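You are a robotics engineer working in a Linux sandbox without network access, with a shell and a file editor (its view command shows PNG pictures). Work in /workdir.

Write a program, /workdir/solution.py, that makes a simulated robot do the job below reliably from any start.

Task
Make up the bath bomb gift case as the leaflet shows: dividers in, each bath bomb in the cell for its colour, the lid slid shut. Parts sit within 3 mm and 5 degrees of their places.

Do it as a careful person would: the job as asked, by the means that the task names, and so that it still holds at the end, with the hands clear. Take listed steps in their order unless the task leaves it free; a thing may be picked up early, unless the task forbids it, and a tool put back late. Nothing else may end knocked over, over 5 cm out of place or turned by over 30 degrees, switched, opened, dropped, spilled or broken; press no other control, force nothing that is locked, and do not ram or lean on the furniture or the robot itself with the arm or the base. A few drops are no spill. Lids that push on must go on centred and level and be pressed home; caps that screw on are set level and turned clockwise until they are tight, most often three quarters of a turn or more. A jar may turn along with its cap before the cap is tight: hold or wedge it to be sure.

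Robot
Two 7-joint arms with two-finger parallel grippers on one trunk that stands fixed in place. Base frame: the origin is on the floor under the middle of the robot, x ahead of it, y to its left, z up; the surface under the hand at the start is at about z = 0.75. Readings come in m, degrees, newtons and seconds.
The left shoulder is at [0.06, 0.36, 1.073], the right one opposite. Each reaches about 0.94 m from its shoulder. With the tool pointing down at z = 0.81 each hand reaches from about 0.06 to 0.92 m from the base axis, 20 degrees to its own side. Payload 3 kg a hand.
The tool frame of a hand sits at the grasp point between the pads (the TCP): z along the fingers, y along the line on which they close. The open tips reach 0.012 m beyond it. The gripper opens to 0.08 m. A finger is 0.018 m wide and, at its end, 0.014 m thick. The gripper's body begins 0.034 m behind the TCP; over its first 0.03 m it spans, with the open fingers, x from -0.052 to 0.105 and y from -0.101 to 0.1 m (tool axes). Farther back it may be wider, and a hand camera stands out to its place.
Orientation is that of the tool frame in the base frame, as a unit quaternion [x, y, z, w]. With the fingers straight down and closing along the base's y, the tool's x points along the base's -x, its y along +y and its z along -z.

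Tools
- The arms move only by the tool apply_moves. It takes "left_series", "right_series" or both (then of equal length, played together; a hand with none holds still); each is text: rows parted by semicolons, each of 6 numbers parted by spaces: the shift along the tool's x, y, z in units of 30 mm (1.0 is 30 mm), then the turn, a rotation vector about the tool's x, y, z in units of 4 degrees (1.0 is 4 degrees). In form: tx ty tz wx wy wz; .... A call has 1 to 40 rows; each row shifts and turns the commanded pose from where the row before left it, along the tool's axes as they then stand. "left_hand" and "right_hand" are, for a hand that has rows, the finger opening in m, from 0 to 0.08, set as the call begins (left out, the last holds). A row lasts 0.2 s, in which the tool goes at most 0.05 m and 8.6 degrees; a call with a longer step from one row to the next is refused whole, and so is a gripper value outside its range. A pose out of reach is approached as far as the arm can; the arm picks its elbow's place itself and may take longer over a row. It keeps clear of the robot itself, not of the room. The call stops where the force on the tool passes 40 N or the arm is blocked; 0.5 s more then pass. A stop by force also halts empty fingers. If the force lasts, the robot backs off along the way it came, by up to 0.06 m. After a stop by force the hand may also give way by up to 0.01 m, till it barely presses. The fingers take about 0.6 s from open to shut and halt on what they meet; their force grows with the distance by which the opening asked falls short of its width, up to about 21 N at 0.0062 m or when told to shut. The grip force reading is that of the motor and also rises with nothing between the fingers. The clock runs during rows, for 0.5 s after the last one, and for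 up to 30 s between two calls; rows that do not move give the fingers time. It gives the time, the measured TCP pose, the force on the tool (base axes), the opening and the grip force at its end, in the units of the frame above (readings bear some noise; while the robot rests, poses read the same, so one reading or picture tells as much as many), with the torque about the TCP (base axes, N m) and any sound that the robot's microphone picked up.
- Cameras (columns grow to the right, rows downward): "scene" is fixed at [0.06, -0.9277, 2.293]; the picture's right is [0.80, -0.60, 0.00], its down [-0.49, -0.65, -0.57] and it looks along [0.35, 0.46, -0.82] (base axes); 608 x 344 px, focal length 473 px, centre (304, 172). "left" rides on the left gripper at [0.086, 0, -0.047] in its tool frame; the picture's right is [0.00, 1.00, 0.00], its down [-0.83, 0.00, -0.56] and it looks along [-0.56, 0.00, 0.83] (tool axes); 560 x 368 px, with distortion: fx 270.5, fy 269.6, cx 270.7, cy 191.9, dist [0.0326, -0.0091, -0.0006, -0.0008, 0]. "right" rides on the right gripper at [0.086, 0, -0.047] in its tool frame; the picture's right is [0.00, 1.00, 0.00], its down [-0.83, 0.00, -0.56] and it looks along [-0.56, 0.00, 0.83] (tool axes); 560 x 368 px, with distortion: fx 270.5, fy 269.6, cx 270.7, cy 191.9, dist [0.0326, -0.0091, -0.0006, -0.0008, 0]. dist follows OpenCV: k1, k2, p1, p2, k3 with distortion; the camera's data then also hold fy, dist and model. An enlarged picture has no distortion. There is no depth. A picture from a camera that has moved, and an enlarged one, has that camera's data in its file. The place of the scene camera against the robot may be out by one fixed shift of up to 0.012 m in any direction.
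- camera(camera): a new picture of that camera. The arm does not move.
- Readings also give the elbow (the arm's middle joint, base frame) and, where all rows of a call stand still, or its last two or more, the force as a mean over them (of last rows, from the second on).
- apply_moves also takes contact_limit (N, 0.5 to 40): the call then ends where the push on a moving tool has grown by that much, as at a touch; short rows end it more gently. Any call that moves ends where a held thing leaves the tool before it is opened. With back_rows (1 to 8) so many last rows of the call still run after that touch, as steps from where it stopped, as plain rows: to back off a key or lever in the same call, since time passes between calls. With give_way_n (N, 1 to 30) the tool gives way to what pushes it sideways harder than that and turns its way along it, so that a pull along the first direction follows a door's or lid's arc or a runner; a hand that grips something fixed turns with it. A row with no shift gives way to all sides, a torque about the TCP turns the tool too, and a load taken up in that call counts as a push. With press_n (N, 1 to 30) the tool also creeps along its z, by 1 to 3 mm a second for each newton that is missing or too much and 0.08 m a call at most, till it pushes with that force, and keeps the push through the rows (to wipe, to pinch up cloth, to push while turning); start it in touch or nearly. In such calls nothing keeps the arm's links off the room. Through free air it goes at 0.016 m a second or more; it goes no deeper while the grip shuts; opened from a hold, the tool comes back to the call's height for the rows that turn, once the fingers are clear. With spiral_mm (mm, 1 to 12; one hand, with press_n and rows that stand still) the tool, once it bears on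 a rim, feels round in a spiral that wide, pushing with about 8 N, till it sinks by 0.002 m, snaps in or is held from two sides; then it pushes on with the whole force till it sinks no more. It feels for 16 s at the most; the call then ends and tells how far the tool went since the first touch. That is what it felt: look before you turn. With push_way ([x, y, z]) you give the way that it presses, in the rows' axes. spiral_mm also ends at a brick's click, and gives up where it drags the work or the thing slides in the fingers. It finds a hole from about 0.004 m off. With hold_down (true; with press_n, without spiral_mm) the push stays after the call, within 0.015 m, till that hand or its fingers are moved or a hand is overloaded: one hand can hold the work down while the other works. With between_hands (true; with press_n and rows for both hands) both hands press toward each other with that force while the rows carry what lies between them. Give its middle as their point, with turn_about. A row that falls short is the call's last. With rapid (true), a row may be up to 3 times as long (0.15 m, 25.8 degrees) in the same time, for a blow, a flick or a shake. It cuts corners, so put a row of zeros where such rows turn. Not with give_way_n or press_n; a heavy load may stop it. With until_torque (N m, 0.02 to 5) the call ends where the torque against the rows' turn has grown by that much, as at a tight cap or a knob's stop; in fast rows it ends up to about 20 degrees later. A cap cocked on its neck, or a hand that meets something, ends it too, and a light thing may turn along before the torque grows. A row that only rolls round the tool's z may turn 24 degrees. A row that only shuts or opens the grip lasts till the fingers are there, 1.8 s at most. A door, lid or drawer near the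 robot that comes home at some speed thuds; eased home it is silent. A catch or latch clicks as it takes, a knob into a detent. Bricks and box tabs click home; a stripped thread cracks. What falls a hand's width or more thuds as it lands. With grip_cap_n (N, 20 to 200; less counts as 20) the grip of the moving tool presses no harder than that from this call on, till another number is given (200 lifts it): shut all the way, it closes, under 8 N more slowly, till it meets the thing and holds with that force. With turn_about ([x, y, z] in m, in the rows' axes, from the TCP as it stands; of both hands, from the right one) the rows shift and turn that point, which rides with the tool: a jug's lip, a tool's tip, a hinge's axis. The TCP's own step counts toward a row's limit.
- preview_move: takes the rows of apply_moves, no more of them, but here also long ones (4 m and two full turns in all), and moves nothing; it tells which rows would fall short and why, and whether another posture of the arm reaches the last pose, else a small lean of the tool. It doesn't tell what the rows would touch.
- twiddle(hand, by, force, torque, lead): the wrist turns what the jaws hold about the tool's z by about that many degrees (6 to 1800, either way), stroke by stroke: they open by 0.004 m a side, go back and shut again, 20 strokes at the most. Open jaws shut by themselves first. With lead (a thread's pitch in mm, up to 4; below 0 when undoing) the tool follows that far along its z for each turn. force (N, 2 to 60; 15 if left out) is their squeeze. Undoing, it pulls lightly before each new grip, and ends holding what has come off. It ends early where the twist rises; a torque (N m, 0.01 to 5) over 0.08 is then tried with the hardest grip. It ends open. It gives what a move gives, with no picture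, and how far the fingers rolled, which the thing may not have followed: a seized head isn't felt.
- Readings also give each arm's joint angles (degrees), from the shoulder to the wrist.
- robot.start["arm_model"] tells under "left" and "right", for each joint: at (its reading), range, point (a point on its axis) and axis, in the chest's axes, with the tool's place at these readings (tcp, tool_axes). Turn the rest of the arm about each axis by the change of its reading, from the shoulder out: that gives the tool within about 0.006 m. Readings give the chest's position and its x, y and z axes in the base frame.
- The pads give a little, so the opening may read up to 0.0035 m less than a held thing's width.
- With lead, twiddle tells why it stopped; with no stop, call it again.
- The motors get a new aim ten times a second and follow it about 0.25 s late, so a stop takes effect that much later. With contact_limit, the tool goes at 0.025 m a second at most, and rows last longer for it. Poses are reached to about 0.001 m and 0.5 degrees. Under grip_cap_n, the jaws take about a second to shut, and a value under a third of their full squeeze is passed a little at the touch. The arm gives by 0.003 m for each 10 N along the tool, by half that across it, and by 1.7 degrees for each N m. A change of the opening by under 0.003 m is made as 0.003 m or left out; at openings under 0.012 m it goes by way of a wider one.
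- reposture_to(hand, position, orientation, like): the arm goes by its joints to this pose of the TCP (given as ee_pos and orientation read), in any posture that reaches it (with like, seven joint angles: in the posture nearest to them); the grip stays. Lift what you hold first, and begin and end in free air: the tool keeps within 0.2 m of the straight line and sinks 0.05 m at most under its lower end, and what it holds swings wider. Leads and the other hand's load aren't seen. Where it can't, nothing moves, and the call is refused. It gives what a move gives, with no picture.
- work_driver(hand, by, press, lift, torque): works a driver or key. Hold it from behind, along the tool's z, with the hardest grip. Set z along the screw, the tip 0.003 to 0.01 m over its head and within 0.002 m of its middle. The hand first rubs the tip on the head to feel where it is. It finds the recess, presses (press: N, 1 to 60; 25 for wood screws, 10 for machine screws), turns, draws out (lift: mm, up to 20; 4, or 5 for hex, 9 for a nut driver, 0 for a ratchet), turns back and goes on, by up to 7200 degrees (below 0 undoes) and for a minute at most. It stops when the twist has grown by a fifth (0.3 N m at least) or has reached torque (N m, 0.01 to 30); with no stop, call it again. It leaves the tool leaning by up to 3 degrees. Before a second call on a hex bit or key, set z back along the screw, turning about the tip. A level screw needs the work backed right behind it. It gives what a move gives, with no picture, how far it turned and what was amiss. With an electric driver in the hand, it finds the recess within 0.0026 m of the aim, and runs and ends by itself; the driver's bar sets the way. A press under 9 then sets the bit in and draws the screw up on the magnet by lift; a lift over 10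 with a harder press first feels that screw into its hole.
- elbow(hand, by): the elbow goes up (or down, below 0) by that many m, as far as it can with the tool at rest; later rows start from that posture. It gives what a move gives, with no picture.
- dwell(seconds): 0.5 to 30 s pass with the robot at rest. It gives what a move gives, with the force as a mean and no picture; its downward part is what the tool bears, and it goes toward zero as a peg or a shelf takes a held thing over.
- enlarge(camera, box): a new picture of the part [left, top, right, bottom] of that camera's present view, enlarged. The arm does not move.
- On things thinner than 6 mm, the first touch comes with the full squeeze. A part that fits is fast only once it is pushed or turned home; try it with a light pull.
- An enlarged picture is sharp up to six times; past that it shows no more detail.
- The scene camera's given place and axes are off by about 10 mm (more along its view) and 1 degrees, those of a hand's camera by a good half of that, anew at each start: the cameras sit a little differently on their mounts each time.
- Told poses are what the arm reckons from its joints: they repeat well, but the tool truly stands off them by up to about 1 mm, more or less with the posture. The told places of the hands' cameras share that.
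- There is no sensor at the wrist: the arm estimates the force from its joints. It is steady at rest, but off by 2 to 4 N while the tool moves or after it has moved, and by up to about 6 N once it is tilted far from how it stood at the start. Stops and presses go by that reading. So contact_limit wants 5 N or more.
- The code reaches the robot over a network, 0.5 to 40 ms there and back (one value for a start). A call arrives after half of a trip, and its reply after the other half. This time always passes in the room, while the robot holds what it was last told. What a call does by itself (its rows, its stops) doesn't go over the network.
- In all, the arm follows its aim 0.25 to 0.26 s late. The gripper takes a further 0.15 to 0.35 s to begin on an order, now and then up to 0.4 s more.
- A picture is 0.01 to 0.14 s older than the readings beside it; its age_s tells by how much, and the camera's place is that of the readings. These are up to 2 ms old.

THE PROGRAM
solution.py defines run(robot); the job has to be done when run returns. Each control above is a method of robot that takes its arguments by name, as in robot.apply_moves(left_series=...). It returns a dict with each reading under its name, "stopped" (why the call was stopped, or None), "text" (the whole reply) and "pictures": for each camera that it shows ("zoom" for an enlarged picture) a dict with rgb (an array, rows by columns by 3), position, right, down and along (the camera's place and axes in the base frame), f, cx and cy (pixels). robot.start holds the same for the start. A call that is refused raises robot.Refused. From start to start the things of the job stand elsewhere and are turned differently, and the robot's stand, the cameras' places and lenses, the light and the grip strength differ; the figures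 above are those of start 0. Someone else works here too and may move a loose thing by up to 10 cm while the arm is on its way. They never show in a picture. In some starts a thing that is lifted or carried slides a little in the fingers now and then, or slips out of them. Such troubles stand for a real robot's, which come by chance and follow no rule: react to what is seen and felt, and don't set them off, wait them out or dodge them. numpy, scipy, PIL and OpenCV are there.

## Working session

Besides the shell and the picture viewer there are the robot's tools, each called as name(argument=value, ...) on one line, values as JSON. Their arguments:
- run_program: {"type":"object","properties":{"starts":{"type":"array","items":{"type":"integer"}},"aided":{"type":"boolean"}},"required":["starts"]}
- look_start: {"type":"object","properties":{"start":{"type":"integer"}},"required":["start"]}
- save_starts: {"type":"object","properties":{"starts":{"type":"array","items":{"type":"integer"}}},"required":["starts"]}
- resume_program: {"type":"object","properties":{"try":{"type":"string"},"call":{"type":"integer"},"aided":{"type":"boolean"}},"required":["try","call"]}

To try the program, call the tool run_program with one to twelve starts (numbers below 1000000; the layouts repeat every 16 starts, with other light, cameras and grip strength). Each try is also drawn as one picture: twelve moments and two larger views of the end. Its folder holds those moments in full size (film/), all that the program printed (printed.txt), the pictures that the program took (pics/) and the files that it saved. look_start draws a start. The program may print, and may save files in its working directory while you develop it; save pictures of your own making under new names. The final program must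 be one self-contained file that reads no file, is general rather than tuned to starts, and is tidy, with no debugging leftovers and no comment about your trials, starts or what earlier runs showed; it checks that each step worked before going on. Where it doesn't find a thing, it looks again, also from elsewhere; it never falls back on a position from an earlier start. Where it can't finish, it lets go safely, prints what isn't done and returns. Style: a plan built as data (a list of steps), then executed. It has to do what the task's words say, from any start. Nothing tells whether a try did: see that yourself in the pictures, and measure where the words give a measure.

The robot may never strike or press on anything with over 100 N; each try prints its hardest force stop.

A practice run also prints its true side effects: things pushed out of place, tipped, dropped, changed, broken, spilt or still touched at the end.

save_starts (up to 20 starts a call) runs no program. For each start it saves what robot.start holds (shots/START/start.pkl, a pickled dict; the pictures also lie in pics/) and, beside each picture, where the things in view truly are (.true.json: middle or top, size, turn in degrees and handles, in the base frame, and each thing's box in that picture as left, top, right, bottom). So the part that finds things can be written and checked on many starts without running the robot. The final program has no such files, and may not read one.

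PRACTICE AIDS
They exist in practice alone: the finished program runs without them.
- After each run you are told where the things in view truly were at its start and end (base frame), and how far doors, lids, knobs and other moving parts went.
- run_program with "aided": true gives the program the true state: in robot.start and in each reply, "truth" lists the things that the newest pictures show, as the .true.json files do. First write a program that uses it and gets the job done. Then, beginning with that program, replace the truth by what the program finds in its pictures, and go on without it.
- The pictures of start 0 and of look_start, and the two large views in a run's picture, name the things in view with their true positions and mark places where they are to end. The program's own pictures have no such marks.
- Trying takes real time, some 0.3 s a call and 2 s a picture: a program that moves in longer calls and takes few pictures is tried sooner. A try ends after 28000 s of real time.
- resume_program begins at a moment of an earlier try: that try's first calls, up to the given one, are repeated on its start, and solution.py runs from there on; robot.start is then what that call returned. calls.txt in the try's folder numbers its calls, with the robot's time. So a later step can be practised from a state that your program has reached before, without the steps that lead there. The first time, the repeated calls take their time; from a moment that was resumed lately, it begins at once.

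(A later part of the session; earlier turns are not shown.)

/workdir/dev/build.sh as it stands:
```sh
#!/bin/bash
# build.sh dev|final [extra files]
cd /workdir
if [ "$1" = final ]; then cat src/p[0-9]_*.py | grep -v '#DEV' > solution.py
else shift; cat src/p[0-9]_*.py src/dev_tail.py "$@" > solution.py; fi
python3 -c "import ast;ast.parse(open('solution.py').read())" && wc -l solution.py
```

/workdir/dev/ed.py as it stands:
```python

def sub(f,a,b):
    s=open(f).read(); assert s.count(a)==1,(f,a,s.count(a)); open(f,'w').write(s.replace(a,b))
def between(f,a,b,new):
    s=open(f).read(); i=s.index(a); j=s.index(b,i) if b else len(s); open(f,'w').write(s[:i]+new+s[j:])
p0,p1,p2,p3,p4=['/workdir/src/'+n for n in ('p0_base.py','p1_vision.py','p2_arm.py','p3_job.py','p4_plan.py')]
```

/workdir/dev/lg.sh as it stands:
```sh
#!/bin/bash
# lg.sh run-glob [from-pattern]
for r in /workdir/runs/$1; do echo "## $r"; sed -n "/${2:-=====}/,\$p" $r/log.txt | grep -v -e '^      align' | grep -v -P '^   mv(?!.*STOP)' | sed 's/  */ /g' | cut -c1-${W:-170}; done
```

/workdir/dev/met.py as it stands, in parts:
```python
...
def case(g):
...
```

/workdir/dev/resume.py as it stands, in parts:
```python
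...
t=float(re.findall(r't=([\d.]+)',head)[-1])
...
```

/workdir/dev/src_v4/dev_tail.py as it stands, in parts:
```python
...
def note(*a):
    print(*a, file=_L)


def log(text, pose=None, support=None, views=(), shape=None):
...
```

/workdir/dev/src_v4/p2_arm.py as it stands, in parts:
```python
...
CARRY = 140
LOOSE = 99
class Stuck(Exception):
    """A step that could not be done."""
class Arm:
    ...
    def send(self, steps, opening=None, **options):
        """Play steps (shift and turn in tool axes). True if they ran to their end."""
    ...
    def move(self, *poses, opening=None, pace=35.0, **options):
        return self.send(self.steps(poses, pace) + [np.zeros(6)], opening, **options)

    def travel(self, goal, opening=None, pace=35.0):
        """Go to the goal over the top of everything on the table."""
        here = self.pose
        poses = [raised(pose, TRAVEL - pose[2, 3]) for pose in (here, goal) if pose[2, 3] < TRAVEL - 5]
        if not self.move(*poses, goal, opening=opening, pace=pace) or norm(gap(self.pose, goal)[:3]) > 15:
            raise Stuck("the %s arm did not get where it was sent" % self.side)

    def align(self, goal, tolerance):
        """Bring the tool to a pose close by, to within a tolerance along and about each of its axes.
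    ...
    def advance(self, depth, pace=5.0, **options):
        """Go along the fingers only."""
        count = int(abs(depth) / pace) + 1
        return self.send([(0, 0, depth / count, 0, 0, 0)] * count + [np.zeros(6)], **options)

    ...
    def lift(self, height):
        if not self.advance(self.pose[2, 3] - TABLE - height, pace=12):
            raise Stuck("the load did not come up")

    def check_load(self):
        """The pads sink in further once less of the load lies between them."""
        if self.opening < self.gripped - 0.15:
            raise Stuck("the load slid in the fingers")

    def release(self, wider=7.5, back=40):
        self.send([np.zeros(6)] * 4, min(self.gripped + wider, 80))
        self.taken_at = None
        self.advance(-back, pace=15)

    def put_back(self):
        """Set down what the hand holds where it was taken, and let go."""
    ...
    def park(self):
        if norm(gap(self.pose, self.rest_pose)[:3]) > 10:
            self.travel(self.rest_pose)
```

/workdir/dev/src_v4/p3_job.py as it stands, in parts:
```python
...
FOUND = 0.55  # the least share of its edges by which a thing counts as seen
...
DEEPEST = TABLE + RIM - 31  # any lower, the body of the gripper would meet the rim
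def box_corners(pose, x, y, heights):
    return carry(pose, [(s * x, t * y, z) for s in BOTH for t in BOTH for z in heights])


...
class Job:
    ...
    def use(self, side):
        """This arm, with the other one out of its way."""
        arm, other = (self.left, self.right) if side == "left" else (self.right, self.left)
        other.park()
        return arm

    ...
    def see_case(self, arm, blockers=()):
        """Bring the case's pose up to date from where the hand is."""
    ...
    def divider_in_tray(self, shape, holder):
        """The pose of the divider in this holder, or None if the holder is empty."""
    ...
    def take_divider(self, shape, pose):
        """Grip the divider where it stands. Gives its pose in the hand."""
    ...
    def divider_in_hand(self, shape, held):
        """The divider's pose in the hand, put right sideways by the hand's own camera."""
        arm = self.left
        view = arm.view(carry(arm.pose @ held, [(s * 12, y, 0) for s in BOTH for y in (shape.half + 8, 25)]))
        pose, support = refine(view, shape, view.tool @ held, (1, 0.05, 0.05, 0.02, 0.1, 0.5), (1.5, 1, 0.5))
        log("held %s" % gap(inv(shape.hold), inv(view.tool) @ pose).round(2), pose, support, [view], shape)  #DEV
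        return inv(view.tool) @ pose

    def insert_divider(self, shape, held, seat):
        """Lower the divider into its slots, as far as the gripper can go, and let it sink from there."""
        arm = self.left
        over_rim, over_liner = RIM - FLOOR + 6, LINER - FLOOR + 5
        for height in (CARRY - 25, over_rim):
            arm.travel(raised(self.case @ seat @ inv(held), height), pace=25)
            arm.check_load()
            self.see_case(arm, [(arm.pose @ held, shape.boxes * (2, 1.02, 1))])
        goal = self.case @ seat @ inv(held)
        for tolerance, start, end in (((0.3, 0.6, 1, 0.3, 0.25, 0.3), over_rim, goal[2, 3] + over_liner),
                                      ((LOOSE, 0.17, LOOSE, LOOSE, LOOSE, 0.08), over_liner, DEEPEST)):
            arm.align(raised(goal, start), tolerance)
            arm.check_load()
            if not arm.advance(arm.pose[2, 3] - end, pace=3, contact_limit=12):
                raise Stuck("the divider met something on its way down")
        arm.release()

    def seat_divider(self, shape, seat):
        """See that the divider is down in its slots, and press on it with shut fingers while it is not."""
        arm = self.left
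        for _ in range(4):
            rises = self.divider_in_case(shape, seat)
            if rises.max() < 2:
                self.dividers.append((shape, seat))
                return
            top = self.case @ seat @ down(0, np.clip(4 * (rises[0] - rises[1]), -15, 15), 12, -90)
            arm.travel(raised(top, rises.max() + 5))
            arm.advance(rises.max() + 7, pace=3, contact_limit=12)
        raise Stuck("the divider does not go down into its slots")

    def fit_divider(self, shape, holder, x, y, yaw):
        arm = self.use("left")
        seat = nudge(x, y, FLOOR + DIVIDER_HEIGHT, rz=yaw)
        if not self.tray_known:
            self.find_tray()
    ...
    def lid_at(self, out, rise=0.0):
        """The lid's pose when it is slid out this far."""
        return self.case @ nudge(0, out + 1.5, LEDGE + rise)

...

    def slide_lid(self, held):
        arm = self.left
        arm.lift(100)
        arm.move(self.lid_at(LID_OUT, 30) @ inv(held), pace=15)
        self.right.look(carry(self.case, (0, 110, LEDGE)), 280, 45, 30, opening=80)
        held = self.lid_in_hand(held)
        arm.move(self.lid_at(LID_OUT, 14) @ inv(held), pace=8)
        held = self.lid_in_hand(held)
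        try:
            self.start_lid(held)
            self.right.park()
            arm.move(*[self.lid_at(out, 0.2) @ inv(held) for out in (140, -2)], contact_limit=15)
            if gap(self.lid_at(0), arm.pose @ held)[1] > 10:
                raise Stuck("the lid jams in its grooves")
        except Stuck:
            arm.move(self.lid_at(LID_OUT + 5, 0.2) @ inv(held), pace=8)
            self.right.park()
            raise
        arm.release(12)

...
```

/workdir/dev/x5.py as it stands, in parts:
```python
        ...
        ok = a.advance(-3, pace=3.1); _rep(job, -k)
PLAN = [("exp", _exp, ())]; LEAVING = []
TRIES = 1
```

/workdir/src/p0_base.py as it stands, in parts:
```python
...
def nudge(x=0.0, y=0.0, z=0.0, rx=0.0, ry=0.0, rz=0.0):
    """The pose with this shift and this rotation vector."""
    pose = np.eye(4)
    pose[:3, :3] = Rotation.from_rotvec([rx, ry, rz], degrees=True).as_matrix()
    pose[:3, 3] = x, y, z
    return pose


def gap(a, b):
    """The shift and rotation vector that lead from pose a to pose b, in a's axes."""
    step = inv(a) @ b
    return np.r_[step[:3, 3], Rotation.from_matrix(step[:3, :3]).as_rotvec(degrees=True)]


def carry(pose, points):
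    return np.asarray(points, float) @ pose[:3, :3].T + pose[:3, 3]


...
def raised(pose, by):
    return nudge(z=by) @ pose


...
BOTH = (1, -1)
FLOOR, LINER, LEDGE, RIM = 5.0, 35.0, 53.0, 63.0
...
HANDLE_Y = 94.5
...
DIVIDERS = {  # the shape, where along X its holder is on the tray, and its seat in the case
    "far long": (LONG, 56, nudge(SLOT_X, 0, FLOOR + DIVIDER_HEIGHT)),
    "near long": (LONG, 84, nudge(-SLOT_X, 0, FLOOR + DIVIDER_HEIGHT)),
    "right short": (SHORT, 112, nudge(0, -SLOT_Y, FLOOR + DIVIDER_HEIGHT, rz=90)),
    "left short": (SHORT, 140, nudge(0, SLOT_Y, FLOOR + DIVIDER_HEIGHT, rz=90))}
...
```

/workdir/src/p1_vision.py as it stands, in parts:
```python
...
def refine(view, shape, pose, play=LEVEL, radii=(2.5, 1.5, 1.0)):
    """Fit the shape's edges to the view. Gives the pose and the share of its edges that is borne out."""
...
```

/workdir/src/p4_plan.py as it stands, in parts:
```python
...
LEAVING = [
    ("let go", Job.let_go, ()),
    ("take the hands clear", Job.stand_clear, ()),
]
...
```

```bash
cd /workdir; cat > dev/x6.py <<'EOF'
def _fit(job, shape, held, tag):
    arm = job.left
    view = arm.view(carry(arm.pose @ held, [(s * 12, y, 0) for s in BOTH for y in (shape.half + 8, 25)]))
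    pose, support = refine(view, shape, view.tool @ held, (1, 0.5, 1, 3, 0.1, 0.5), (2.5, 1.5, 1, 0.5))
    T = [(t["centre"], t["yaw"], t["tilt"]) for t in view.truth if "case" in t["name"]]
    log("FIT %s %s end %s open %.2f %s %s" % (tag, gap(view.tool @ held, pose).round(2), carry(inv(view.tool @ held) @ pose, (0, shape.half, 0)).round(2), arm.opening, view.held_truth, T), pose, support, [view], shape)
def _exp(job, name, offsets):
    shape, holder, seat = DIVIDERS[name]
    arm = job.use("left")
    job.tray_known = True
    for dy, dyaw in offsets:
        pose = job.divider_in_tray(shape, holder)
        held = job.take_divider(shape, pose)
        arm.lift(CARRY)
        held = job.divider_in_hand(shape, held)
        over_rim, over_liner = RIM - FLOOR + 6, LINER - FLOOR + 5
        for height in (CARRY - 25, over_rim):
            arm.travel(raised(job.case @ seat @ inv(held), height), pace=25)
            job.see_case(arm, [(arm.pose @ held, shape.boxes * (2, 1.02, 1))])
        goal = job.case @ seat @ inv(held) @ nudge(y=dy, rz=dyaw)
        arm.align(raised(goal, over_rim), (0.3, 0.6, 1, 0.3, 0.25, 0.3))
        arm.advance(arm.pose[2, 3] - goal[2, 3] - over_liner, pace=3, contact_limit=12)
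        arm.align(raised(goal, over_liner), (LOOSE, 0.17, LOOSE, LOOSE, LOOSE, 0.08))
        _fit(job, shape, held, "before %s %s" % (dy, dyaw))
        for k in range(2):
            arm.advance(7.5 if k == 0 else 2.5, pace=3, contact_limit=12)
            note("   off", gap(arm.view().tool, raised(goal, over_liner) @ nudge(y=-dy, rz=-dyaw)).round(2))
            _fit(job, shape, held, "after%d %s %s" % (k, dy, dyaw))
        arm.put_back()
PLAN = [("exp", _exp, ("near long", ((0, 0), (1.0, 0), (-1.0, 0), (1.6, 0), (0, 0.7), (0, -0.7), (0.8, 0.5), (-0.8, 0.5))))]; LEAVING = []
TRIES = 1
EOF
python3 dev/resume.py 030_start71 'fit the near long divider' -t dev/x6.py; sed -i 's/^PLAN = \[("exp"/PLAN = PLAN[:1] + [("exp"/' dev/x6.py; python3 dev/resume.py 030_start71 'fit the near long divider' -t dev/x6.py
```

```text
1343 solution.py
call 83
1343 solution.py
call 83
```

resume_program(try="030_start71", call=83, aided=true)

```text
start 71: the program ran to its end; ended at 508 s after 415 calls; force stops 0; side effects: none; picture: runs/032_start71/film.png
truly, at the start (base frame, m): wooden gift case middle [0.724, 0.069, 0.781], turned -75.0 degrees; long divider middle [0.767, 0.352, 0.77], turned -87.0 degrees; short divider middle [0.823, 0.355, 0.77], turned -87.0 degrees; long divider middle [0.739, 0.351, 0.77], turned -87.0 degrees; short divider middle [0.795, 0.354, 0.77], turned -87.0 degrees; pink bath bomb middle [0.579, -0.134, 0.78], turned -90.0 degrees; pink bath bomb middle [0.579, -0.2, 0.78], turned -90.0 degrees; yellow bath bomb middle [0.579, -0.266, 0.78], turned -90.0 degrees; blue bath bomb middle [0.645, -0.134, 0.78], turned -90.0 degrees; yellow bath bomb middle [0.645, -0.2, 0.78], turned -90.0 degrees; pink bath bomb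 middle [0.645, -0.266, 0.78], turned -90.0 degrees; blue bath bomb middle [0.711, -0.134, 0.78], turned -90.0 degrees; blue bath bomb middle [0.689, -0.369, 0.772], turned 100.0 degrees; yellow bath bomb middle [0.711, -0.266, 0.78], turned -90.0 degrees; sliding lid middle [0.623, 0.347, 0.782], turned -87.0 degrees; grey kit tray middle [0.683, 0.348, 0.761], turned -87.0 degrees
truly, at the end (base frame, m): wooden gift case middle [0.652, 0.072, 0.781], turned -90.0 degrees; long divider middle [0.737, 0.349, 0.77], turned -86.0 degrees; short divider middle [0.793, 0.356, 0.77], turned -86.0 degrees; long divider middle [0.681, 0.072, 0.771], turned -90.0 degrees; short divider middle [0.766, 0.355, 0.77], turned -86.0 degrees; pink bath bomb middle [0.579, -0.134, 0.78], turned -90.0 degrees; pink bath bomb middle [0.579, -0.2, 0.78], turned -90.0 degrees; yellow bath bomb middle [0.579, -0.266, 0.78], turned -90.0 degrees; blue bath bomb middle [0.645, -0.134, 0.78], turned -90.0 degrees; yellow bath bomb middle [0.645, -0.2, 0.78], turned -90.0 degrees; pink bath bomb middle [0.645, -0.266, 0.78], turned -90.0 degrees; blue bath bomb middle [0.711, -0.134, 0.78], turned -90.0 degrees; blue bath bomb middle [0.689, -0.369, 0.772], turned 100.0 degrees; yellow bath bomb middle [0.711, -0.266, 0.78], turned -90.0 degrees; sliding lid middle [0.592, 0.346, 0.782], turned -86.0 degrees; grey kit tray middle [0.653, 0.348, 0.761], turned -86.0 degrees
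```

```bash
cd /workdir; W=230 dev/lg.sh '032*' 'exp' | grep -v see_case
```

```text
## /workdir/runs/032_start71
===== exp
divider [ 1.8 -1.9 -0. -0. 0. 0. ] [735.08 352.86 785.91] yaw 3.64 sup 0.79 #003
 TRUTH in hand long divider [-22.0, 0.0, 2.0] 0
held [ 0.15 0.1 -0.12 0.01 0. -0.03] [735.46 352.7 904.08] yaw 3.51 sup 0.91 #004
FIT before 0 0 [ 0. -0.01 0.03 -0.5 -0. 0.04] end [-0.06 94.29 -0.79] open 3.60 (array([-21.60208222, -0.66497763, 1.33710458]), 0) [([0.653, 0.071, 0.781], -90.0, 0)] [625.29 72.71 822.42] yaw 0.18 sup 0.73 #007
 off [-0.54 -0.11 -6.91 0.12 -0.05 -0.14]
FIT after0 0 0 [ 0.17 -0.03 0.09 0.44 -0. -0.04] end [ 0.23 94.27 0.81] open 3.60 (array([-21.60193024, -0.23724916, 1.56854157]), 0) [([0.653, 0.071, 0.781], -90.0, 0)] [625.48 72.6 815.07] yaw 0.02 sup 0.75 #008
 off [-0.45 0.1 -9.14 0.17 -0.06 -0.1 ]
FIT after1 0 0 [ 0.19 -0.02 0.08 0.63 -0. -0.04] end [ 0.26 94.28 1.11] open 3.60 (array([-21.40129688, -0.36726134, 1.56831465]), 0) [([0.653, 0.071, 0.781], -90.0, 0)] [625.32 72.51 812.85] yaw 0.07 sup 0.78 #009
divider [ 1.5 -2.6 -0.2 -0. -0. 0.1] [736.63 352.22 785.82] yaw 3.73 sup 0.82 #010
held [ 0.13 -0.2 -0.68 0.1 0. -0.01] [736.65 352.91 903.61] yaw 3.39 sup 0.93 #011
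FIT before 1.0 0 [ 0.01 0.01 0.01 -0.21 -0. 0.04] end [-0.05 94.31 -0.34] open 3.60 (array([-21.40158926, -0.33034807, 2.16860493]), 0) [([0.653, 0.072, 0.781], -90.0, 0)] [626.25 72.3 821.93] yaw 0.28 sup 0.73 #014
 off [ 0.35 -0.96 -6.18 0.19 0.36 0.02]
FIT after0 1.0 0 [ 0.14 0.02 0.06 0.24 -0. -0.04] end [ 0.2 94.32 0.46] open 3.60 (array([-22.38322065, -0.43550443, 2.15679603]), 0) [([0.653, 0.072, 0.781], -90.0, 0)] [626.46 72.25 815.82] yaw 0.19 sup 0.77 #015
 TRUTH in hand long divider [-22.0, -1.0, 1.0] 2
 off [ 0.01 -1.02 -9.09 0.27 0.48 0.16]
FIT after1 1.0 0 [ 0.16 -0.01 0.05 0.62 -0. -0.04] end [ 0.22 94.29 1.07] open 3.60 (array([-21.58481648, -0.56045631, 1.48040076]), 2) [([0.654, 0.071, 0.781], -90.0, 0)] [626.59 72.55 812.94] yaw 0.33 sup 0.78 #016
divider [-0.1 -3.8 -0.2 -0. -0. -0.3] [736.57 351.08 785.79] yaw 3.41 sup 0.82 #017
 TRUTH in hand long divider [-23.0, 0.0, 1.0] 0
held [ 0.13 -0.84 0.7 -0.01 0. 0. ] [736.38 350.44 904.93] yaw 3.39 sup 0.91 #018
FIT before -1.0 0 [ 0. 0.03 -0.01 -0.35 -0. 0.05] end [-0.08 94.33 -0.59] open 3.60 (array([-23.00025851, 0.16579414, 0.60051702]), 0) [([0.654, 0.071, 0.781], -90.0, 0)] [624.62 72.1 822.43] yaw 0.10 sup 0.71 #021
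 off [ 0.31 0.49 -6.58 0.16 0.07 -0.18]
FIT after0 -1.0 0 [ 0.15 0.07 0.02 -0.04 -0. -0.03] end [ 0.2 94.37 -0.04] open 3.60 (array([-22.2 , -0.00339462, 1.1999952 ]), 0) [([0.654, 0.071, 0.781], -90.0, 0)] [625.07 72.4 815.26] yaw -0.10 sup 0.82 #022
 off [ 0.17 0.68 -9.72 0.13 0.17 -0.09]
FIT after1 -1.0 0 [ 0.14 0.08 0.02 0.03 -0. -0.02] end [ 0.17 94.38 0.07] open 3.60 (array([-22.5 , 0.19660458, 1.20056097]), 0) [([0.653, 0.071, 0.781], -90.0, 0)] [624.92 72.55 812.16] yaw -0.00 sup 0.84 #023
divider [-0.2 -3.8 -0.2 -0. -0. 0.3] [736.39 351. 785.81] yaw 3.69 sup 0.82 #024
held [ 0.17 -0.82 -0.11 0.11 -0. -0.01] [736.27 350.32 903.76] yaw 3.41 sup 0.91 #025
FIT before 1.6 0 [-0.03 0.01 0. -0.31 -0. 0.06] end [-0.13 94.31 -0.5 ] open 3.60 (array([-22.8010067 , -0.47121621, 1.56590194]), 0) [([0.653, 0.072, 0.781], -90.0, 0)] [626.53 73.11 822.88] yaw 0.24 sup 0.70 #028
 off [-0.28 -1.49 -5.81 0.14 0.32 -0.02]
FIT after0 1.6 0 [ 0.04 0.07 0.01 -0.02 -0. 0.02] end [ 0.01 94.37 -0.03] open 3.60 (array([-22.88934691, 0.32939192, 2.13056306]), 0) [([0.653, 0.072, 0.781], -90.0, 0)] [626.52 73.01 816.25] yaw 0.21 sup 0.79 #029
 off [-0.56 -1.44 -7.42 0.12 0.52 0.03]
FIT after1 1.6 0 [ 0.04 0.02 0.04 0.1 -0. 0. ] end [ 0.04 94.32 0.2 ] open 3.60 (array([-22.48665794, -0.33120715, 1.4901397 ]), 1) [([0.653, 0.072, 0.781], -90.0, 0)] [626.5 73.25 814.74] yaw 0.24 sup 0.74 #030
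divider [-0.1 -4. -0.2 -0. -0. 0.1] [736.32 350.84 785.77] yaw 3.78 sup 0.82 #031
 TRUTH in hand long divider [-21.0, 1.0, 1.0] 0
held [ 0.16 0.36 0.48 0.04 0. -0.03] [736.56 351.86 904.88] yaw 3.81 sup 0.91 #032
FIT before 0 0.7 [0.09 0.03 0.03 0.56 0. 0. ] end [ 0.08 94.32 0.95] open 3.60 (array([-22.00088695, -0.11416231, 0.63082512]), 0) [([0.653, 0.072, 0.781], -90.0, 0)] [624.96 73.17 822.37] yaw -0.59 sup 0.71 #035
 off [-0.18 0.08 -6.46 -0. 0.15 -0.77]
FIT after0 0 0.7 [ 0.09 -0. 0.08 0.47 -0. -0.01] end [ 0.11 94.29 0.86] open 3.60 (array([-21.90032359, -0.01473047, 0.43082432]), 0) [([0.653, 0.072, 0.781], -90.0, 0)] [624.96 73.35 815.47] yaw -0.61 sup 0.78 #036
 off [-0.09 -0.22 -9.05 0.01 0.16 -0.78]
FIT after1 0 0.7 [ 0.08 0.01 0.07 0.54 -0. -0.02] end [ 0.11 94.3 0.95] open 3.60 (array([-21.79920057, -0.01671533, 1.23068068]), 0) [([0.653, 0.072, 0.781], -90.0, 0)] [625.25 73.26 812.87] yaw -0.61 sup 0.83 #037
divider [ 0.3 -3.5 -0.2 -0. -0. 0.3] [736.59 351.39 785.79] yaw 4.07 sup 0.82 #038
 TRUTH in hand long divider [-23.0, -0.0, 2.0] 0
held [ 0.18 -0.2 -0.05 0.12 -0. -0.03] [737.01 351.28 903.93] yaw 3.89 sup 0.92 #039
FIT before 0 -0.7 [ 0.05 -0.01 0.06 0.27 0. 0.02] end [ 0.02 94.29 0.51] open 3.60 (array([-22.0057477 , -0.17902726, 1.93778674]), 0) [([0.653, 0.072, 0.781], -90.0, 0)] [625.32 72.83 821.99] yaw 0.86 sup 0.74 #042
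 off [ 0.27 -0.18 -5.96 0.25 0.35 0.6 ]
FIT after0 0 -0.7 [ 0.13 0.01 0.07 0.31 -0. -0.04] end [ 0.19 94.31 0.58] open 3.60 (array([-21.89719434, 0.58228714, 1.95801473]), 0) [([0.653, 0.072, 0.781], -90.0, 0)] [625.67 72.86 816.15] yaw 0.71 sup 0.79 #043
 off [ 0.18 -0.72 -8.12 0.16 0.38 0.48]
FIT after1 0 -0.7 [ 0.14 0.03 0.04 0.08 0. -0.04] end [ 0.21 94.33 0.17] open 3.60 (array([-21.89873328, 0.24889727, 0.85646419]), 1) [([0.653, 0.072, 0.781], -90.0, 0)] [626.2 72.96 813.96] yaw 0.58 sup 0.80 #044
divider [-0.3 -3.9 -0.2 -0. -0. 0.1] [736.36 350.96 785.79] yaw 4.13 sup 0.82 #045
held [ 0.18 0.27 0.25 0.28 0. -0.03] [736.41 351.23 905.51] yaw 4.22 sup 0.91 #046
 TRUTH in hand long divider [-21.0, 0.0, 1.0] 0
FIT before 0.8 0.5 [ 0.04 -0.03 0.06 0.11 0. 0.03] end [-0.01 94.27 0.24] open 3.60 (array([-22.29385958, -0.30204681, 1.49418637]), 0) [([0.653, 0.072, 0.781], -90.0, 0)] [625.15 72.5 822.25] yaw -0.03 sup 0.71 #049
 off [-0.08 -0.74 -7.72 0.01 -0.02 -0.43]
FIT after0 0.8 0.5 [ 0.08 0.01 0.07 0.44 -0. -0.02] end [ 0.12 94.31 0.8 ] open 3.60 (array([-21.5979983 , -0.1020017 , 1.43040735]), 0) [([0.653, 0.072, 0.781], -90.0, 0)] [625.29 73.04 814.05] yaw -0.07 sup 0.81 #050
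 off [ 0.01 -0.56 -9.62 0.01 -0.02 -0.41]
FIT after1 0.8 0.5 [ 0.09 0.01 0.07 0.33 -0. -0.02] end [ 0.13 94.31 0.61] open 3.60 (array([-21.49471453, -0.00176182, 1.29121809]), 0) [([0.653, 0.072, 0.781], -90.0, 0)] [625.13 72.94 812.16] yaw -0.06 sup 0.84 #051
divider [ 0.4 -5. -0.2 -0. -0. 0.1] [736.87 349.86 785.79] yaw 4.19 sup 0.81 #052
held [ 0.17 -0.17 0.4 0.04 -0. -0.03] [737.35 349.62 904.86] yaw 4.43 sup 0.92 #053
FIT before -0.8 0.5 [-0.01 -0.01 0.04 -0.16 -0. 0.06] end [-0.11 94.29 -0.23] open 3.60 (array([-21.10105191, -0.34370282, 1.19894809]), 0) [([0.653, 0.072, 0.781], -90.0, 0)] [623.41 73.08 821.73] yaw -0.09 sup 0.75 #056
 off [-0.18 0.92 -6.8 0.06 0.1 -0.47]
FIT after0 -0.8 0.5 [ 0.09 0.01 0.08 0.69 -0. -0.01] end [ 0.11 94.3 1.21] open 3.60 (array([-21.0013328, -0.4422876, 0.5986672]), 0) [([0.653, 0.072, 0.781], -90.0, 0)] [623.42 73.16 815.4 ] yaw -0.11 sup 0.77 #057
 off [-0.24 0.83 -9.72 0.01 0.01 -0.46]
FIT after1 -0.8 0.5 [ 0.06 0.01 0.08 0.58 -0. 0.01] end [ 0.04 94.31 1.03] open 3.60 (array([-22.20082605, -0.40082605, 0.56803278]), 0) [([0.652, 0.072, 0.781], -90.0, 0)] [623.58 73.21 812.34] yaw -0.08 sup 0.77 #058
 mv l t=504.7 n=13 [735.5 370.8 771.1] yaw -85.8 F [0.1, -1.9, 2.1] open 3.6 39.1 STOP stopped in row 13 (left hand): the force on the tool changed by as much as was asked; the 
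END wooden gift case [ 0. 0. 31.] -90.0 0
END long divider [ 85. 277. 20.] -86.0 0
END short divider [141. 284. 20.] -86.0 0
END long divider [29. 0. 21.] -90.0 0
END short divider [114. 283. 20.] -86.0 7
END pink bath bomb [ -73. -206. 30.] -90.0 0
END pink bath bomb [ -73. -272. 30.] -90.0 0
END yellow bath bomb [ -73. -338. 30.] -90.0 0
END blue bath bomb [ -7. -206. 30.] -90.0 0
END yellow bath bomb [ -7. -272. 30.] -90.0 0
END pink bath bomb [ -7. -338. 30.] -90.0 0
END blue bath bomb [ 59. -206. 30.] -90.0 0
END blue bath bomb [ 37. -441. 22.] 100.0 0
END yellow bath bomb [ 59. -338. 30.] -90.0 0
END sliding lid [-60. 274. 32.] -86.0 0
END grey kit tray [ 1. 276. 11.] -86.0 0
end
```

```bash
cd /workdir; cat > dev/x7.py <<'EOF'
def _rep(job, tag):
    arm = job.left
    view = arm.view()
    T = [(t["centre"], t["yaw"], t["tilt"]) for t in view.truth if "case" in t["name"]]
    note("REP", tag, view.tool[:3, 3].round(1), "open %.2f" % arm.opening, view.held_truth[0].round(1), "TILT", view.held_truth[1], T, arm.readings["left_wrist_force"], arm.readings["left_ft_torque"])
def _exp(job, name, offsets):
    shape, holder, seat = DIVIDERS[name]
    arm = job.use("left")
    job.tray_known = True
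    for dy, dyaw in offsets:
        pose = job.divider_in_tray(shape, holder)
        held = job.take_divider(shape, pose)
        arm.lift(CARRY)
        held = job.divider_in_hand(shape, held)
        over_rim, over_liner = RIM - FLOOR + 6, LINER - FLOOR + 5
        for height in (CARRY - 25, over_rim):
            arm.travel(raised(job.case @ seat @ inv(held), height), pace=25)
            job.see_case(arm, [(arm.pose @ held, shape.boxes * (2, 1.02, 1))])
        goal = job.case @ seat @ inv(held) @ nudge(y=dy, rz=dyaw)
        arm.align(raised(goal, over_rim), (0.3, 0.6, 1, 0.3, 0.25, 0.3))
        arm.advance(arm.pose[2, 3] - goal[2, 3] - over_liner, pace=3, contact_limit=12)
        arm.align(raised(goal, over_liner), (LOOSE, 0.17, LOOSE, LOOSE, LOOSE, 0.08))
        _rep(job, "before %s %s" % (dy, dyaw))
        top = arm.pose
        arm.move(*[top @ nudge(0, 1.5 * (-1) ** k, k) for k in range(3, 10)], top @ nudge(z=10), pace=1.7, contact_limit=12)
        _rep(job, "after")
        arm.advance(2, pace=3, contact_limit=12)
        _rep(job, "after")
        arm.put_back()
PLAN = PLAN[:1] + [("exp", _exp, ("near long", ((0, 0), (1.0, 0), (-1.2, 0), (1.6, 0), (0, 0.9), (0, -0.9), (0.8, -0.5), (-1.0, 0.6))))]; LEAVING = []
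TRIES = 1
EOF
python3 dev/resume.py 030_start71 'fit the near long divider' -t dev/x7.py
```

```text
1343 solution.py
call 83
```

resume_program(try="030_start71", call=83, aided=true)

```text
start 71: the program ran to its end; ended at 521 s after 384 calls; force stops 0; side effects: none; picture: runs/033_start71/film.png
truly, at the start (base frame, m): wooden gift case middle [0.724, 0.069, 0.781], turned -75.0 degrees; long divider middle [0.767, 0.352, 0.77], turned -87.0 degrees; short divider middle [0.823, 0.355, 0.77], turned -87.0 degrees; long divider middle [0.739, 0.351, 0.77], turned -87.0 degrees; short divider middle [0.795, 0.354, 0.77], turned -87.0 degrees; pink bath bomb middle [0.579, -0.134, 0.78], turned -90.0 degrees; pink bath bomb middle [0.579, -0.2, 0.78], turned -90.0 degrees; yellow bath bomb middle [0.579, -0.266, 0.78], turned -90.0 degrees; blue bath bomb middle [0.645, -0.134, 0.78], turned -90.0 degrees; yellow bath bomb middle [0.645, -0.2, 0.78], turned -90.0 degrees; pink bath bomb middle [0.645, -0.266, 0.78], turned -90.0 degrees; blue bath bomb middle [0.711, -0.134, 0.78], turned -90.0 degrees; blue bath bomb middle [0.689, -0.369, 0.772], turned 100.0 degrees; yellow bath bomb middle [0.711, -0.266, 0.78], turned -90.0 degrees; sliding lid middle [0.623, 0.347, 0.782], turned -87.0 degrees; grey kit tray middle [0.683, 0.348, 0.761], turned -87.0 degrees
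truly, at the end (base frame, m): wooden gift case middle [0.652, 0.071, 0.781], turned -88.0 degrees; long divider middle [0.736, 0.352, 0.77], turned -86.0 degrees; short divider middle [0.792, 0.357, 0.77], turned -86.0 degrees; long divider middle [0.681, 0.072, 0.771], turned -88.0 degrees; short divider middle [0.765, 0.355, 0.77], turned -86.0 degrees; pink bath bomb middle [0.579, -0.134, 0.78], turned -90.0 degrees; pink bath bomb middle [0.579, -0.2, 0.78], turned -90.0 degrees; yellow bath bomb middle [0.579, -0.266, 0.78], turned -90.0 degrees; blue bath bomb middle [0.645, -0.134, 0.78], turned -90.0 degrees; yellow bath bomb middle [0.645, -0.2, 0.78], turned -90.0 degrees; pink bath bomb middle [0.645, -0.266, 0.78], turned -90.0 degrees; blue bath bomb middle [0.711, -0.134, 0.78], turned -90.0 degrees; blue bath bomb middle [0.689, -0.369, 0.772], turned 100.0 degrees; yellow bath bomb middle [0.711, -0.266, 0.78], turned -90.0 degrees; sliding lid middle [0.591, 0.346, 0.782], turned -86.0 degrees; grey kit tray middle [0.652, 0.348, 0.761], turned -86.0 degrees
```

```bash
cd /workdir; W=230 dev/lg.sh '033*' 'exp' | grep -e REP -e STOP -e STUCK
```

```text
REP before 0 0 [624.8 93.3 809.2] open 3.60 [-22.1 -0.4 2. ] TILT 0 [([0.653, 0.071, 0.781], -90.0, 0)] [-1.3, 0.5, -0.1] [0.0, 0.01, 0.04]
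REP after [625. 93.5 799.1] open 3.60 [-21. -0.4 1.9] TILT 0 [([0.653, 0.071, 0.781], -90.0, 0)] [0.1, 0.7, 1.5] [-0.07, 0.35, 0.08]
REP after [625.4 93.6 796.9] open 3.60 [-21.2 -0.7 2.1] TILT 0 [([0.653, 0.071, 0.781], -90.0, 0)] [0.5, 0.8, 2.5] [-0.01, 0.41, 0.14]
REP before 1.0 0 [625.7 93.1 806.8] open 3.60 [-21.5 -0.1 0.9] TILT 0 [([0.653, 0.071, 0.781], -90.0, 0)] [-0.6, 0.4, -0.3] [0.01, 0.04, 0.01]
REP after [625.1 93. 797.2] open 3.60 [-21.8 -0.4 1. ] TILT 0 [([0.654, 0.071, 0.781], -90.0, 0)] [0.4, 0.8, 1.4] [0.19, 0.08, 0.14]
REP after [625.8 93.8 795.1] open 3.60 [-21.4 -0.1 0.9] TILT 0 [([0.654, 0.071, 0.781], -90.0, 0)] [0.3, 0.4, 1.2] [0.12, 0.1, 0.06]
REP before -1.2 0 [624.5 94.1 807.6] open 3.60 [-21.8 0.1 2.5] TILT 0 [([0.654, 0.071, 0.781], -90.0, 0)] [-0.2, -0.2, 1.3] [-0.01, 0.06, 0.01]
REP after [624.8 93.6 797.4] open 3.60 [-22.5 -0.5 2.3] TILT 0 [([0.653, 0.071, 0.781], -89.0, 0)] [-0.4, 0.3, 0.5] [-0.11, 0.14, -0.01]
REP after [625.1 93.8 795.6] open 3.60 [-22.4 -0.5 2.4] TILT 0 [([0.653, 0.071, 0.781], -89.0, 0)] [-0.6, 0.1, 1.0] [-0.08, 0.13, 0.03]
REP before 1.6 0 [626.1 94.2 809.3] open 3.60 [-22. 0.4 1.9] TILT 0 [([0.653, 0.072, 0.781], -89.0, 0)] [-1.4, 0.6, 0.2] [-0.14, -0.16, 0.17]
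REP after [625.5 93.5 798.7] open 3.60 [-22.3 -0.3 1.4] TILT 0 [([0.654, 0.072, 0.781], -89.0, 0)] [-1.2, 0.7, 1.1] [-0.03, -0.03, -0.01]
REP after [626.2 94.3 796.9] open 3.60 [-21.9 -0.4 1.1] TILT 0 [([0.654, 0.072, 0.781], -89.0, 0)] [-1.0, -0.2, 2.3] [0.09, 0.07, 0.04]
REP before 0 0.9 [625.8 93.1 808.3] open 3.60 [-21.7 -0.1 2.2] TILT 0 [([0.654, 0.072, 0.781], -89.0, 0)] [-0.9, -0.7, 1.6] [0.07, 0.2, -0.06]
REP after [625.2 93.4 797.9] open 3.60 [-22.1 0.5 1.6] TILT 0 [([0.654, 0.072, 0.781], -89.0, 0)] [0.5, 0.2, 1.3] [0.08, 0.06, -0.1]
REP after [625.3 93.5 795.8] open 3.60 [-22.1 0.4 1.6] TILT 0 [([0.654, 0.072, 0.781], -89.0, 0)] [0.2, -0.1, 1.3] [0.12, 0.05, -0.08]
REP before 0 -0.9 [625.5 94. 808.8] open 3.60 [-22.7 -0.2 2.5] TILT 0 [([0.654, 0.072, 0.781], -89.0, 0)] [-0.9, 0.7, 0.9] [-0.09, 0.09, -0.04]
REP after [625.2 93.8 800.1] open 3.60 [-22.3 0.2 2.1] TILT 2 [([0.653, 0.072, 0.781], -89.0, 0)] [-1.2, 1.4, 3.6] [-0.42, 0.08, -0.07]
REP after [625.1 93.9 797.9] open 3.60 [-22.4 0.1 1.1] TILT 3 [([0.653, 0.072, 0.781], -89.0, 0)] [-1.6, 1.7, 3.4] [-0.29, 0.04, -0.06]
REP before 0.8 -0.5 [624.5 93.9 808.4] open 3.60 [-22.6 -0.5 1.2] TILT 0 [([0.653, 0.071, 0.781], -89.0, 0)] [-0.6, 0.8, 0.1] [0.04, -0.04, 0.11]
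REP after [624.3 93.5 798.1] open 3.60 [-22. -0.4 0.8] TILT 0 [([0.653, 0.071, 0.781], -88.0, 0)] [-1.8, 0.2, -0.4] [0.04, 0.01, -0.04]
REP after [624.6 93.4 796. ] open 3.60 [-22.2 -0.3 0.6] TILT 0 [([0.653, 0.071, 0.781], -88.0, 0)] [-2.0, 0.3, 0.1] [0.17, -0.07, -0.08]
REP before -1.0 0.6 [623.4 93.8 808.4] open 3.60 [-22.4 -0.1 2.3] TILT 0 [([0.653, 0.071, 0.781], -88.0, 0)] [-0.7, 0.5, 0.6] [0.05, 0.21, 0.0]
REP after [622.7 93.6 798.1] open 3.60 [-22.1 -0.3 2. ] TILT 0 [([0.652, 0.071, 0.781], -88.0, 0)] [0.3, -1.2, -0.8] [0.09, 0.24, 0.02]
REP after [623.2 92.9 796.1] open 3.60 [-22.7 -0.1 1.8] TILT 0 [([0.652, 0.071, 0.781], -88.0, 0)] [0.1, -0.7, 0.1] [0.04, 0.21, 0.03]
```

```bash
cd /workdir; grep -B1 -H "STUCK the divider met" runs/0[12]*/log.txt runs/03*/log.txt | grep mv | cut -c1-150; echo; grep -h "STUCK" runs/02[3-9]*/log.txt runs/030*/log.txt | sort | uniq -c; echo; grep -h "^in case" runs/02[3-9]*/log.txt runs/030*/log.txt | python3 -c "
import sys,re,numpy as np
r=np.array([[float(x) for x in re.findall(r'\[([^\]]*)\]',l)[0].split()] for l in sys.stdin]); print(len(r),(r.max(1)>2).sum(), r[r.max(1)>2].tolist())"
```

```text
runs/021_start33/log.txt-   mv l t=196.2 n=14 [625.3 124.4 785.3] yaw 0.1 F [0.1, 2.3, 1.0] open 3.5 25.7 STOP stopped in row 14 (left hand): the forc
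runs/021_start34/log.txt-   mv l t=167.0 n=11 [682.4 -15.2 790.5] yaw 0.1 F [0.0, 0.5, 2.3] open 3.7 21.0 STOP stopped in row 10 (left hand): the forc
runs/025_start16/log.txt-   mv l t=120.8 n=9 [688.9 -94.3 790.1] yaw -89.6 F [-0.6, 0.8, 2.5] open 3.7 23.0 STOP stopped in row 9 (left hand): the for
runs/025_start16/log.txt-   mv l t=180.7 n=9 [688.7 -95.8 790.3] yaw -89.7 F [1.2, 1.5, 2.4] open 3.7 22.8 STOP stopped in row 8 (left hand): the forc
runs/025_start23/log.txt-   mv l t=111.5 n=10 [686.   89.2 800.3] yaw -90.2 F [-0.1, 0.4, -0.1] open 3.6 27.1 STOP stopped in row 6 (left hand): the f
runs/025_start26/log.txt-   mv l t=216.7 n=13 [662.5 -61.6 811.6] yaw 0.2 F [0.5, 0.8, 1.3] open 3.5 27.7 STOP stopped in row 5 (left hand): the force
runs/025_start31/log.txt-   mv l t=171.3 n=10 [644.9 -73.6 798.6] yaw -89.0 F [0.7, 0.8, 0.7] open 3.7 29.7 STOP stopped in row 7 (left hand): the for
runs/025_start31/log.txt-   mv l t=236.1 n=10 [644.8 -74.1 802.7] yaw -89.7 F [0.6, 0.0, -0.4] open 3.7 30.3 STOP stopped in row 5 (left hand): the fo
runs/025_start31/log.txt-   mv l t=289.8 n=10 [644.7 -74.3 803.4] yaw -89.7 F [-0.6, 1.4, 0.2] open 3.7 30.1 STOP stopped in row 5 (left hand): the fo
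runs/025_start31/log.txt-   mv l t=355.0 n=11 [644.8 -73.1 804.1] yaw -89.8 F [-0.6, -0.1, 0.3] open 3.7 30.0 STOP stopped in row 6 (left hand): the f
runs/030_start71/log.txt-   mv l t=130.2 n=10 [626.3  93.3 792.8] yaw -89.7 F [-0.2, -0.1, -1.0] open 3.6 38.6 STOP stopped in row 9 (left hand): the 

      5 STUCK no yellow bomb was found
      1 STUCK the bomb is not in its cell
      5 STUCK the bombs do not all lie in the middle of their cells
      1 STUCK the case is not where it was
      4 STUCK the case was not found
      9 STUCK the divider met something on its way down
      1 STUCK the lid is not shut
      6 STUCK the load slid in the fingers
      4 STUCK the tray with the dividers and the lid was not found
      1 STUCK the wall of the case was missed

206 7 [[2.3, -0.6], [2.1, 0.2], [2.3, 0.5], [1.5, 2.2], [-0.7, 2.1], [2.4, 0.4], [2.5, 0.6]]
```

```bash
cd /workdir; cp -r src dev/src_v5; python3 - <<'EOF'
exec(open('/workdir/dev/ed.py').read())
between(p3,'    def insert_divider','    def seat_divider','''    def insert_divider(self, shape, held, seat):
        """Lower the divider into its slots, swaying as it enters them, and let it sink the last of the way."""
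        arm = self.left
        over_rim, over_liner = RIM - FLOOR + 6, LINER - FLOOR + 5
        for height in (CARRY - 25, over_rim):
            arm.travel(raised(self.case @ seat @ inv(held), height), pace=25)
            arm.check_load()
            self.see_case(arm, [(arm.pose @ held, shape.boxes * (2, 1.02, 1))])
        goal = self.case @ seat @ inv(held)
        arm.align(raised(goal, over_rim), (0.3, 0.6, 1, 0.3, 0.25, 0.3))
        if not arm.advance(gap(arm.pose, raised(goal, over_liner))[2], pace=3, contact_limit=12):
            raise Stuck("the divider met the wall of the case")
        arm.align(raised(goal, over_liner), (LOOSE, 0.17, LOOSE, LOOSE, LOOSE, 0.08))
        arm.check_load()
        zigzag = [arm.pose @ nudge(0, 1.5 * (-1) ** depth, depth) for depth in range(3, 10)]
        if not arm.move(*zigzag, arm.pose @ nudge(z=10), pace=1.7, contact_limit=12):
            raise Stuck("the divider missed its slots")
        if not arm.advance(arm.pose[2, 3] - DEEPEST, pace=2, contact_limit=12) and self.comes_free(shape, held):
            raise Stuck("the divider jammed in its slots")
        arm.release()

    def comes_free(self, shape, held):
        """Draw a jammed divider up a little, and set it down again if the case comes along."""
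        arm = self.left
        arm.advance(-25)
        view = arm.view(box_corners(self.case, 100, 110, (20, RIM)))
        view.blockers.append((arm.pose @ held, shape.boxes * (2, 1.02, 1)))
        pose, support = refine(view, self.case_shape, self.case)
        log("comes free", pose, support, [view], self.case_shape)  #DEV
        if support < FOUND:
            arm.advance(25, pace=3, contact_limit=12)
        return support >= FOUND

''')
sub(p3,'''            self.right.park()
            home = carry(held, (0, HANDLE_Y, 0))[1] - 3  # along the grooves the pads tell best where the handle is
            arm.move(*[self.lid_at(out, 0.2) @ inv(held) for out in (140, home)], contact_limit=15)
            if gap(self.lid_at(0), arm.pose @ held)[1] > 10:
                raise Stuck("the lid jams in its grooves")
''','''            self.right.park()
            self.push_lid(held)
''')
sub(p3,'''    def slide_lid(self, held):''','''    def push_lid(self, held):
        """Slide the lid home. From half way on one finger pushes it, so that the hand cannot lift the case."""
        arm = self.left
        home = carry(held, (0, HANDLE_Y, 0))[1] - 5  # along the grooves the pads tell best where the handle is
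        if arm.move(*[self.lid_at(out, 0.2) @ inv(held) for out in (140, 100)], contact_limit=15):
            arm.send([np.zeros(6)] * 3, arm.gripped + 4)
            arm.move(self.lid_at(home, 0.2) @ inv(held), contact_limit=15)
        if gap(self.lid_at(0), arm.pose @ held)[1] > 10:
            arm.send([np.zeros(6)] * 5, 0)
            raise Stuck("the lid jams in its grooves")

    def slide_lid(self, held):''')
EOF
cat > dev/x8.py <<'EOF'
def _rep(job, tag):
    arm = job.left
    view = arm.view()
    T = [(t["centre"], t["yaw"], t["tilt"]) for t in view.truth if "case" in t["name"] or "long" in t["name"]]
    note("REP", tag, view.tool[:3, 3].round(1), "open %.2f" % arm.opening, T, arm.readings["left_wrist_force"], arm.readings["left_ft_torque"])
_offs = [(0, -1.1), (0, 1.3), (0, -1.1), (0, 0), (0, 0)]
_ins = Job.insert_divider
def _bad(self, shape, held, seat):
    dy, dyaw = _offs.pop(0) if _offs else (0, 0)
    note("OFFSET", dy, dyaw)
    _ins(self, shape, inv(inv(held) @ nudge(y=dy, rz=dyaw)), seat)
    _rep(self, "after insert")
Job.insert_divider = _bad
PLAN = PLAN[:2]
EOF
python3 dev/resume.py 030_start71 'fit the near long divider' -t dev/x8.py
```

```text
1350 solution.py
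call 83
```

resume_program(try="030_start71", call=83, aided=true)

```text
start 71: the program ran to its end; ended at 207 s after 88 calls; force stops 0; side effects: none; picture: runs/034_start71/film.png
truly, at the start (base frame, m): wooden gift case middle [0.724, 0.069, 0.781], turned -75.0 degrees; long divider middle [0.767, 0.352, 0.77], turned -87.0 degrees; short divider middle [0.823, 0.355, 0.77], turned -87.0 degrees; long divider middle [0.739, 0.351, 0.77], turned -87.0 degrees; short divider middle [0.795, 0.354, 0.77], turned -87.0 degrees; pink bath bomb middle [0.579, -0.134, 0.78], turned -90.0 degrees; pink bath bomb middle [0.579, -0.2, 0.78], turned -90.0 degrees; yellow bath bomb middle [0.579, -0.266, 0.78], turned -90.0 degrees; blue bath bomb middle [0.645, -0.134, 0.78], turned -90.0 degrees; yellow bath bomb middle [0.645, -0.2, 0.78], turned -90.0 degrees; pink bath bomb middle [0.645, -0.266, 0.78], turned -90.0 degrees; blue bath bomb middle [0.711, -0.134, 0.78], turned -90.0 degrees; blue bath bomb middle [0.689, -0.369, 0.772], turned 100.0 degrees; yellow bath bomb middle [0.711, -0.266, 0.78], turned -90.0 degrees; sliding lid middle [0.623, 0.347, 0.782], turned -87.0 degrees; grey kit tray middle [0.683, 0.348, 0.761], turned -87.0 degrees
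truly, at the end (base frame, m): wooden gift case middle [0.653, 0.072, 0.781], turned -90.0 degrees; long divider middle [0.626, 0.072, 0.793], turned -89.0 degrees; short divider middle [0.792, 0.356, 0.77], turned -87.0 degrees; long divider middle [0.682, 0.072, 0.771], turned -90.0 degrees; short divider middle [0.764, 0.354, 0.77], turned -87.0 degrees; pink bath bomb middle [0.579, -0.134, 0.78], turned -90.0 degrees; pink bath bomb middle [0.579, -0.2, 0.78], turned -90.0 degrees; yellow bath bomb middle [0.579, -0.266, 0.78], turned -90.0 degrees; blue bath bomb middle [0.645, -0.134, 0.78], turned -90.0 degrees; yellow bath bomb middle [0.645, -0.2, 0.78], turned -90.0 degrees; pink bath bomb middle [0.645, -0.266, 0.78], turned -90.0 degrees; blue bath bomb middle [0.711, -0.134, 0.78], turned -90.0 degrees; blue bath bomb middle [0.689, -0.369, 0.772], turned 100.0 degrees; yellow bath bomb middle [0.711, -0.266, 0.78], turned -90.0 degrees; sliding lid middle [0.591, 0.346, 0.782], turned -87.0 degrees; grey kit tray middle [0.652, 0.347, 0.761], turned -87.0 degrees
fit the near long divider: the divider is seen neither in its holder nor in its slots
fit the near long divider: the divider is seen neither in its holder nor in its slots
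fit the near long divider: the divider is seen neither in its holder nor in its slots
fit the near long divider: the divider is seen neither in its holder nor in its slots
fit the near long divider: the divider is seen neither in its holder nor in its slots
Not done: fit the near long divider
```

```bash
cd /workdir; W=200 dev/lg.sh '034*' 'near long' | grep -v -e bomb | head -70
```

```text
## /workdir/runs/034_start71
===== fit the near long divider
divider [ 2. -2.1 -0. -0. 0. -0. ] [735.32 352.57 785.97] yaw 3.58 sup 0.79 #003
 TRUTH in hand long divider [-22.0, -0.0, 2.0] 0
held [ 0.15 -0.12 -0.38 0.18 0. -0.03] [735.12 352.38 903.69] yaw 3.52 sup 0.81 #004
OFFSET 0 -1.1
see_case [653.39 72.22 749.75] yaw 0.16 sup 0.99 #005
see_case [653.5 72.02 749.94] yaw 0.21 sup 0.99 #006
 mv l t=144.0 n=10 [625.6 92.9 792.6] yaw -88.9 F [-0.3, 0.2, 0.8] open 3.6 39.3 STOP stopped in row 8 (left hand): the force on the tool changed by as much as was asked; the c 
 TRUTH in hand long divider [-21.0, 0.0, -0.0] 5
comes free [653.71 70.96 749.95] yaw 2.24 sup 0.51 #007
REP after insert [625. 93.1 832.9] open 11.60 [([0.653, 0.072, 0.781], -90.0, 0), ([0.626, 0.072, 0.793], -89.0, 5), ([0.682, 0.072, 0.771], -90.0, 0)] [-0.7, 0.6, -0.1] [0.03, 0.18, -0.07]
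see_case [653.09 73.31 749.74] yaw -0.20 sup 0.94 #008
in case [14.7 29.3] [624.82 73.51 808.72] yaw -0.12 sup 0.30 #009
STUCK the divider is seen neither in its holder nor in its slots
===== fit the near long divider
find_case [653.72 74.19 749.57] yaw -0.16 sup 0.99 #010
tray [652.22 349.1 750.01] yaw 3.60 sup 0.83 #011
tray [652.57 349.37 749.99] yaw 3.58 sup 0.87 #012
divider [ 6.9 -1.9 0. -0. 0. -0. ] [743.38 353.16 786. ] yaw 3.57 sup 0.29 #013
see_case [652.91 73.36 749.88] yaw -0.19 sup 0.95 #014
in case [14.6 28.5] [624.66 73.7 808.46] yaw -0.12 sup 0.31 #015
STUCK the divider is seen neither in its holder nor in its slots
===== fit the near long divider
find_case [653.38 74.16 749.69] yaw -0.18 sup 0.99 #016
tray [652.35 349.27 750. ] yaw 3.58 sup 0.83 #017
tray [652.18 349.39 749.99] yaw 3.57 sup 0.88 #018
divider [ 5.7 1.8 -0. -0. -0. -1.3] [741.58 356.75 785.97] yaw 2.27 sup 0.26 #019
see_case [653. 73.18 749.66] yaw -0.21 sup 0.96 #020
in case [14.4 28.6] [624.81 73.37 808.2 ] yaw -0.12 sup 0.31 #021
STUCK the divider is seen neither in its holder nor in its slots
===== fit the near long divider
find_case [653.43 74.18 749.61] yaw -0.19 sup 0.98 #022
tray [652.3 349.34 750. ] yaw 3.57 sup 0.84 #023
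tray [652.31 349.2 749.99] yaw 3.58 sup 0.88 #024
divider [ 7. -3.4 -0. -0. 0. 0.1] [743.37 351.53 785.98] yaw 3.65 sup 0.31 #025
see_case [652.93 73.3 749.73] yaw -0.20 sup 0.96 #026
in case [15.4 29. ] [624.63 73.3 808.98] yaw -0.11 sup 0.31 #027
STUCK the divider is seen neither in its holder nor in its slots
===== fit the near long divider
find_case [653.27 74.07 749.72] yaw -0.17 sup 0.99 #028
tray [652.27 349.41 750. ] yaw 3.56 sup 0.83 #029
tray [652.2 349.15 749.99] yaw 3.61 sup 0.85 #030
divider [ 5.7 -4.6 -0. 0. -0. -1.2] [742.06 350.25 785.96] yaw 2.36 sup 0.26 #031
see_case [652.98 73.22 749.7 ] yaw -0.18 sup 0.96 #032
in case [14.4 28.8] [624.71 73.24 808.33] yaw -0.12 sup 0.35 #033
STUCK the divider is seen neither in its holder nor in its slots
===== let go
===== take the hands clear
END wooden gift case [ 0. 0. 31.] -90.0 0
END long divider [-27. 0. 43.] -89.0 5
END short divider [139. 284. 20.] -87.0 0
END long divider [29. 0. 21.] -90.0 0
END short divider [111. 282. 20.] -87.0 0
END sliding lid [-62. 274. 32.] -87.0 0
END grey kit tray [ -1. 275. 11.] -87.0 0
end
```

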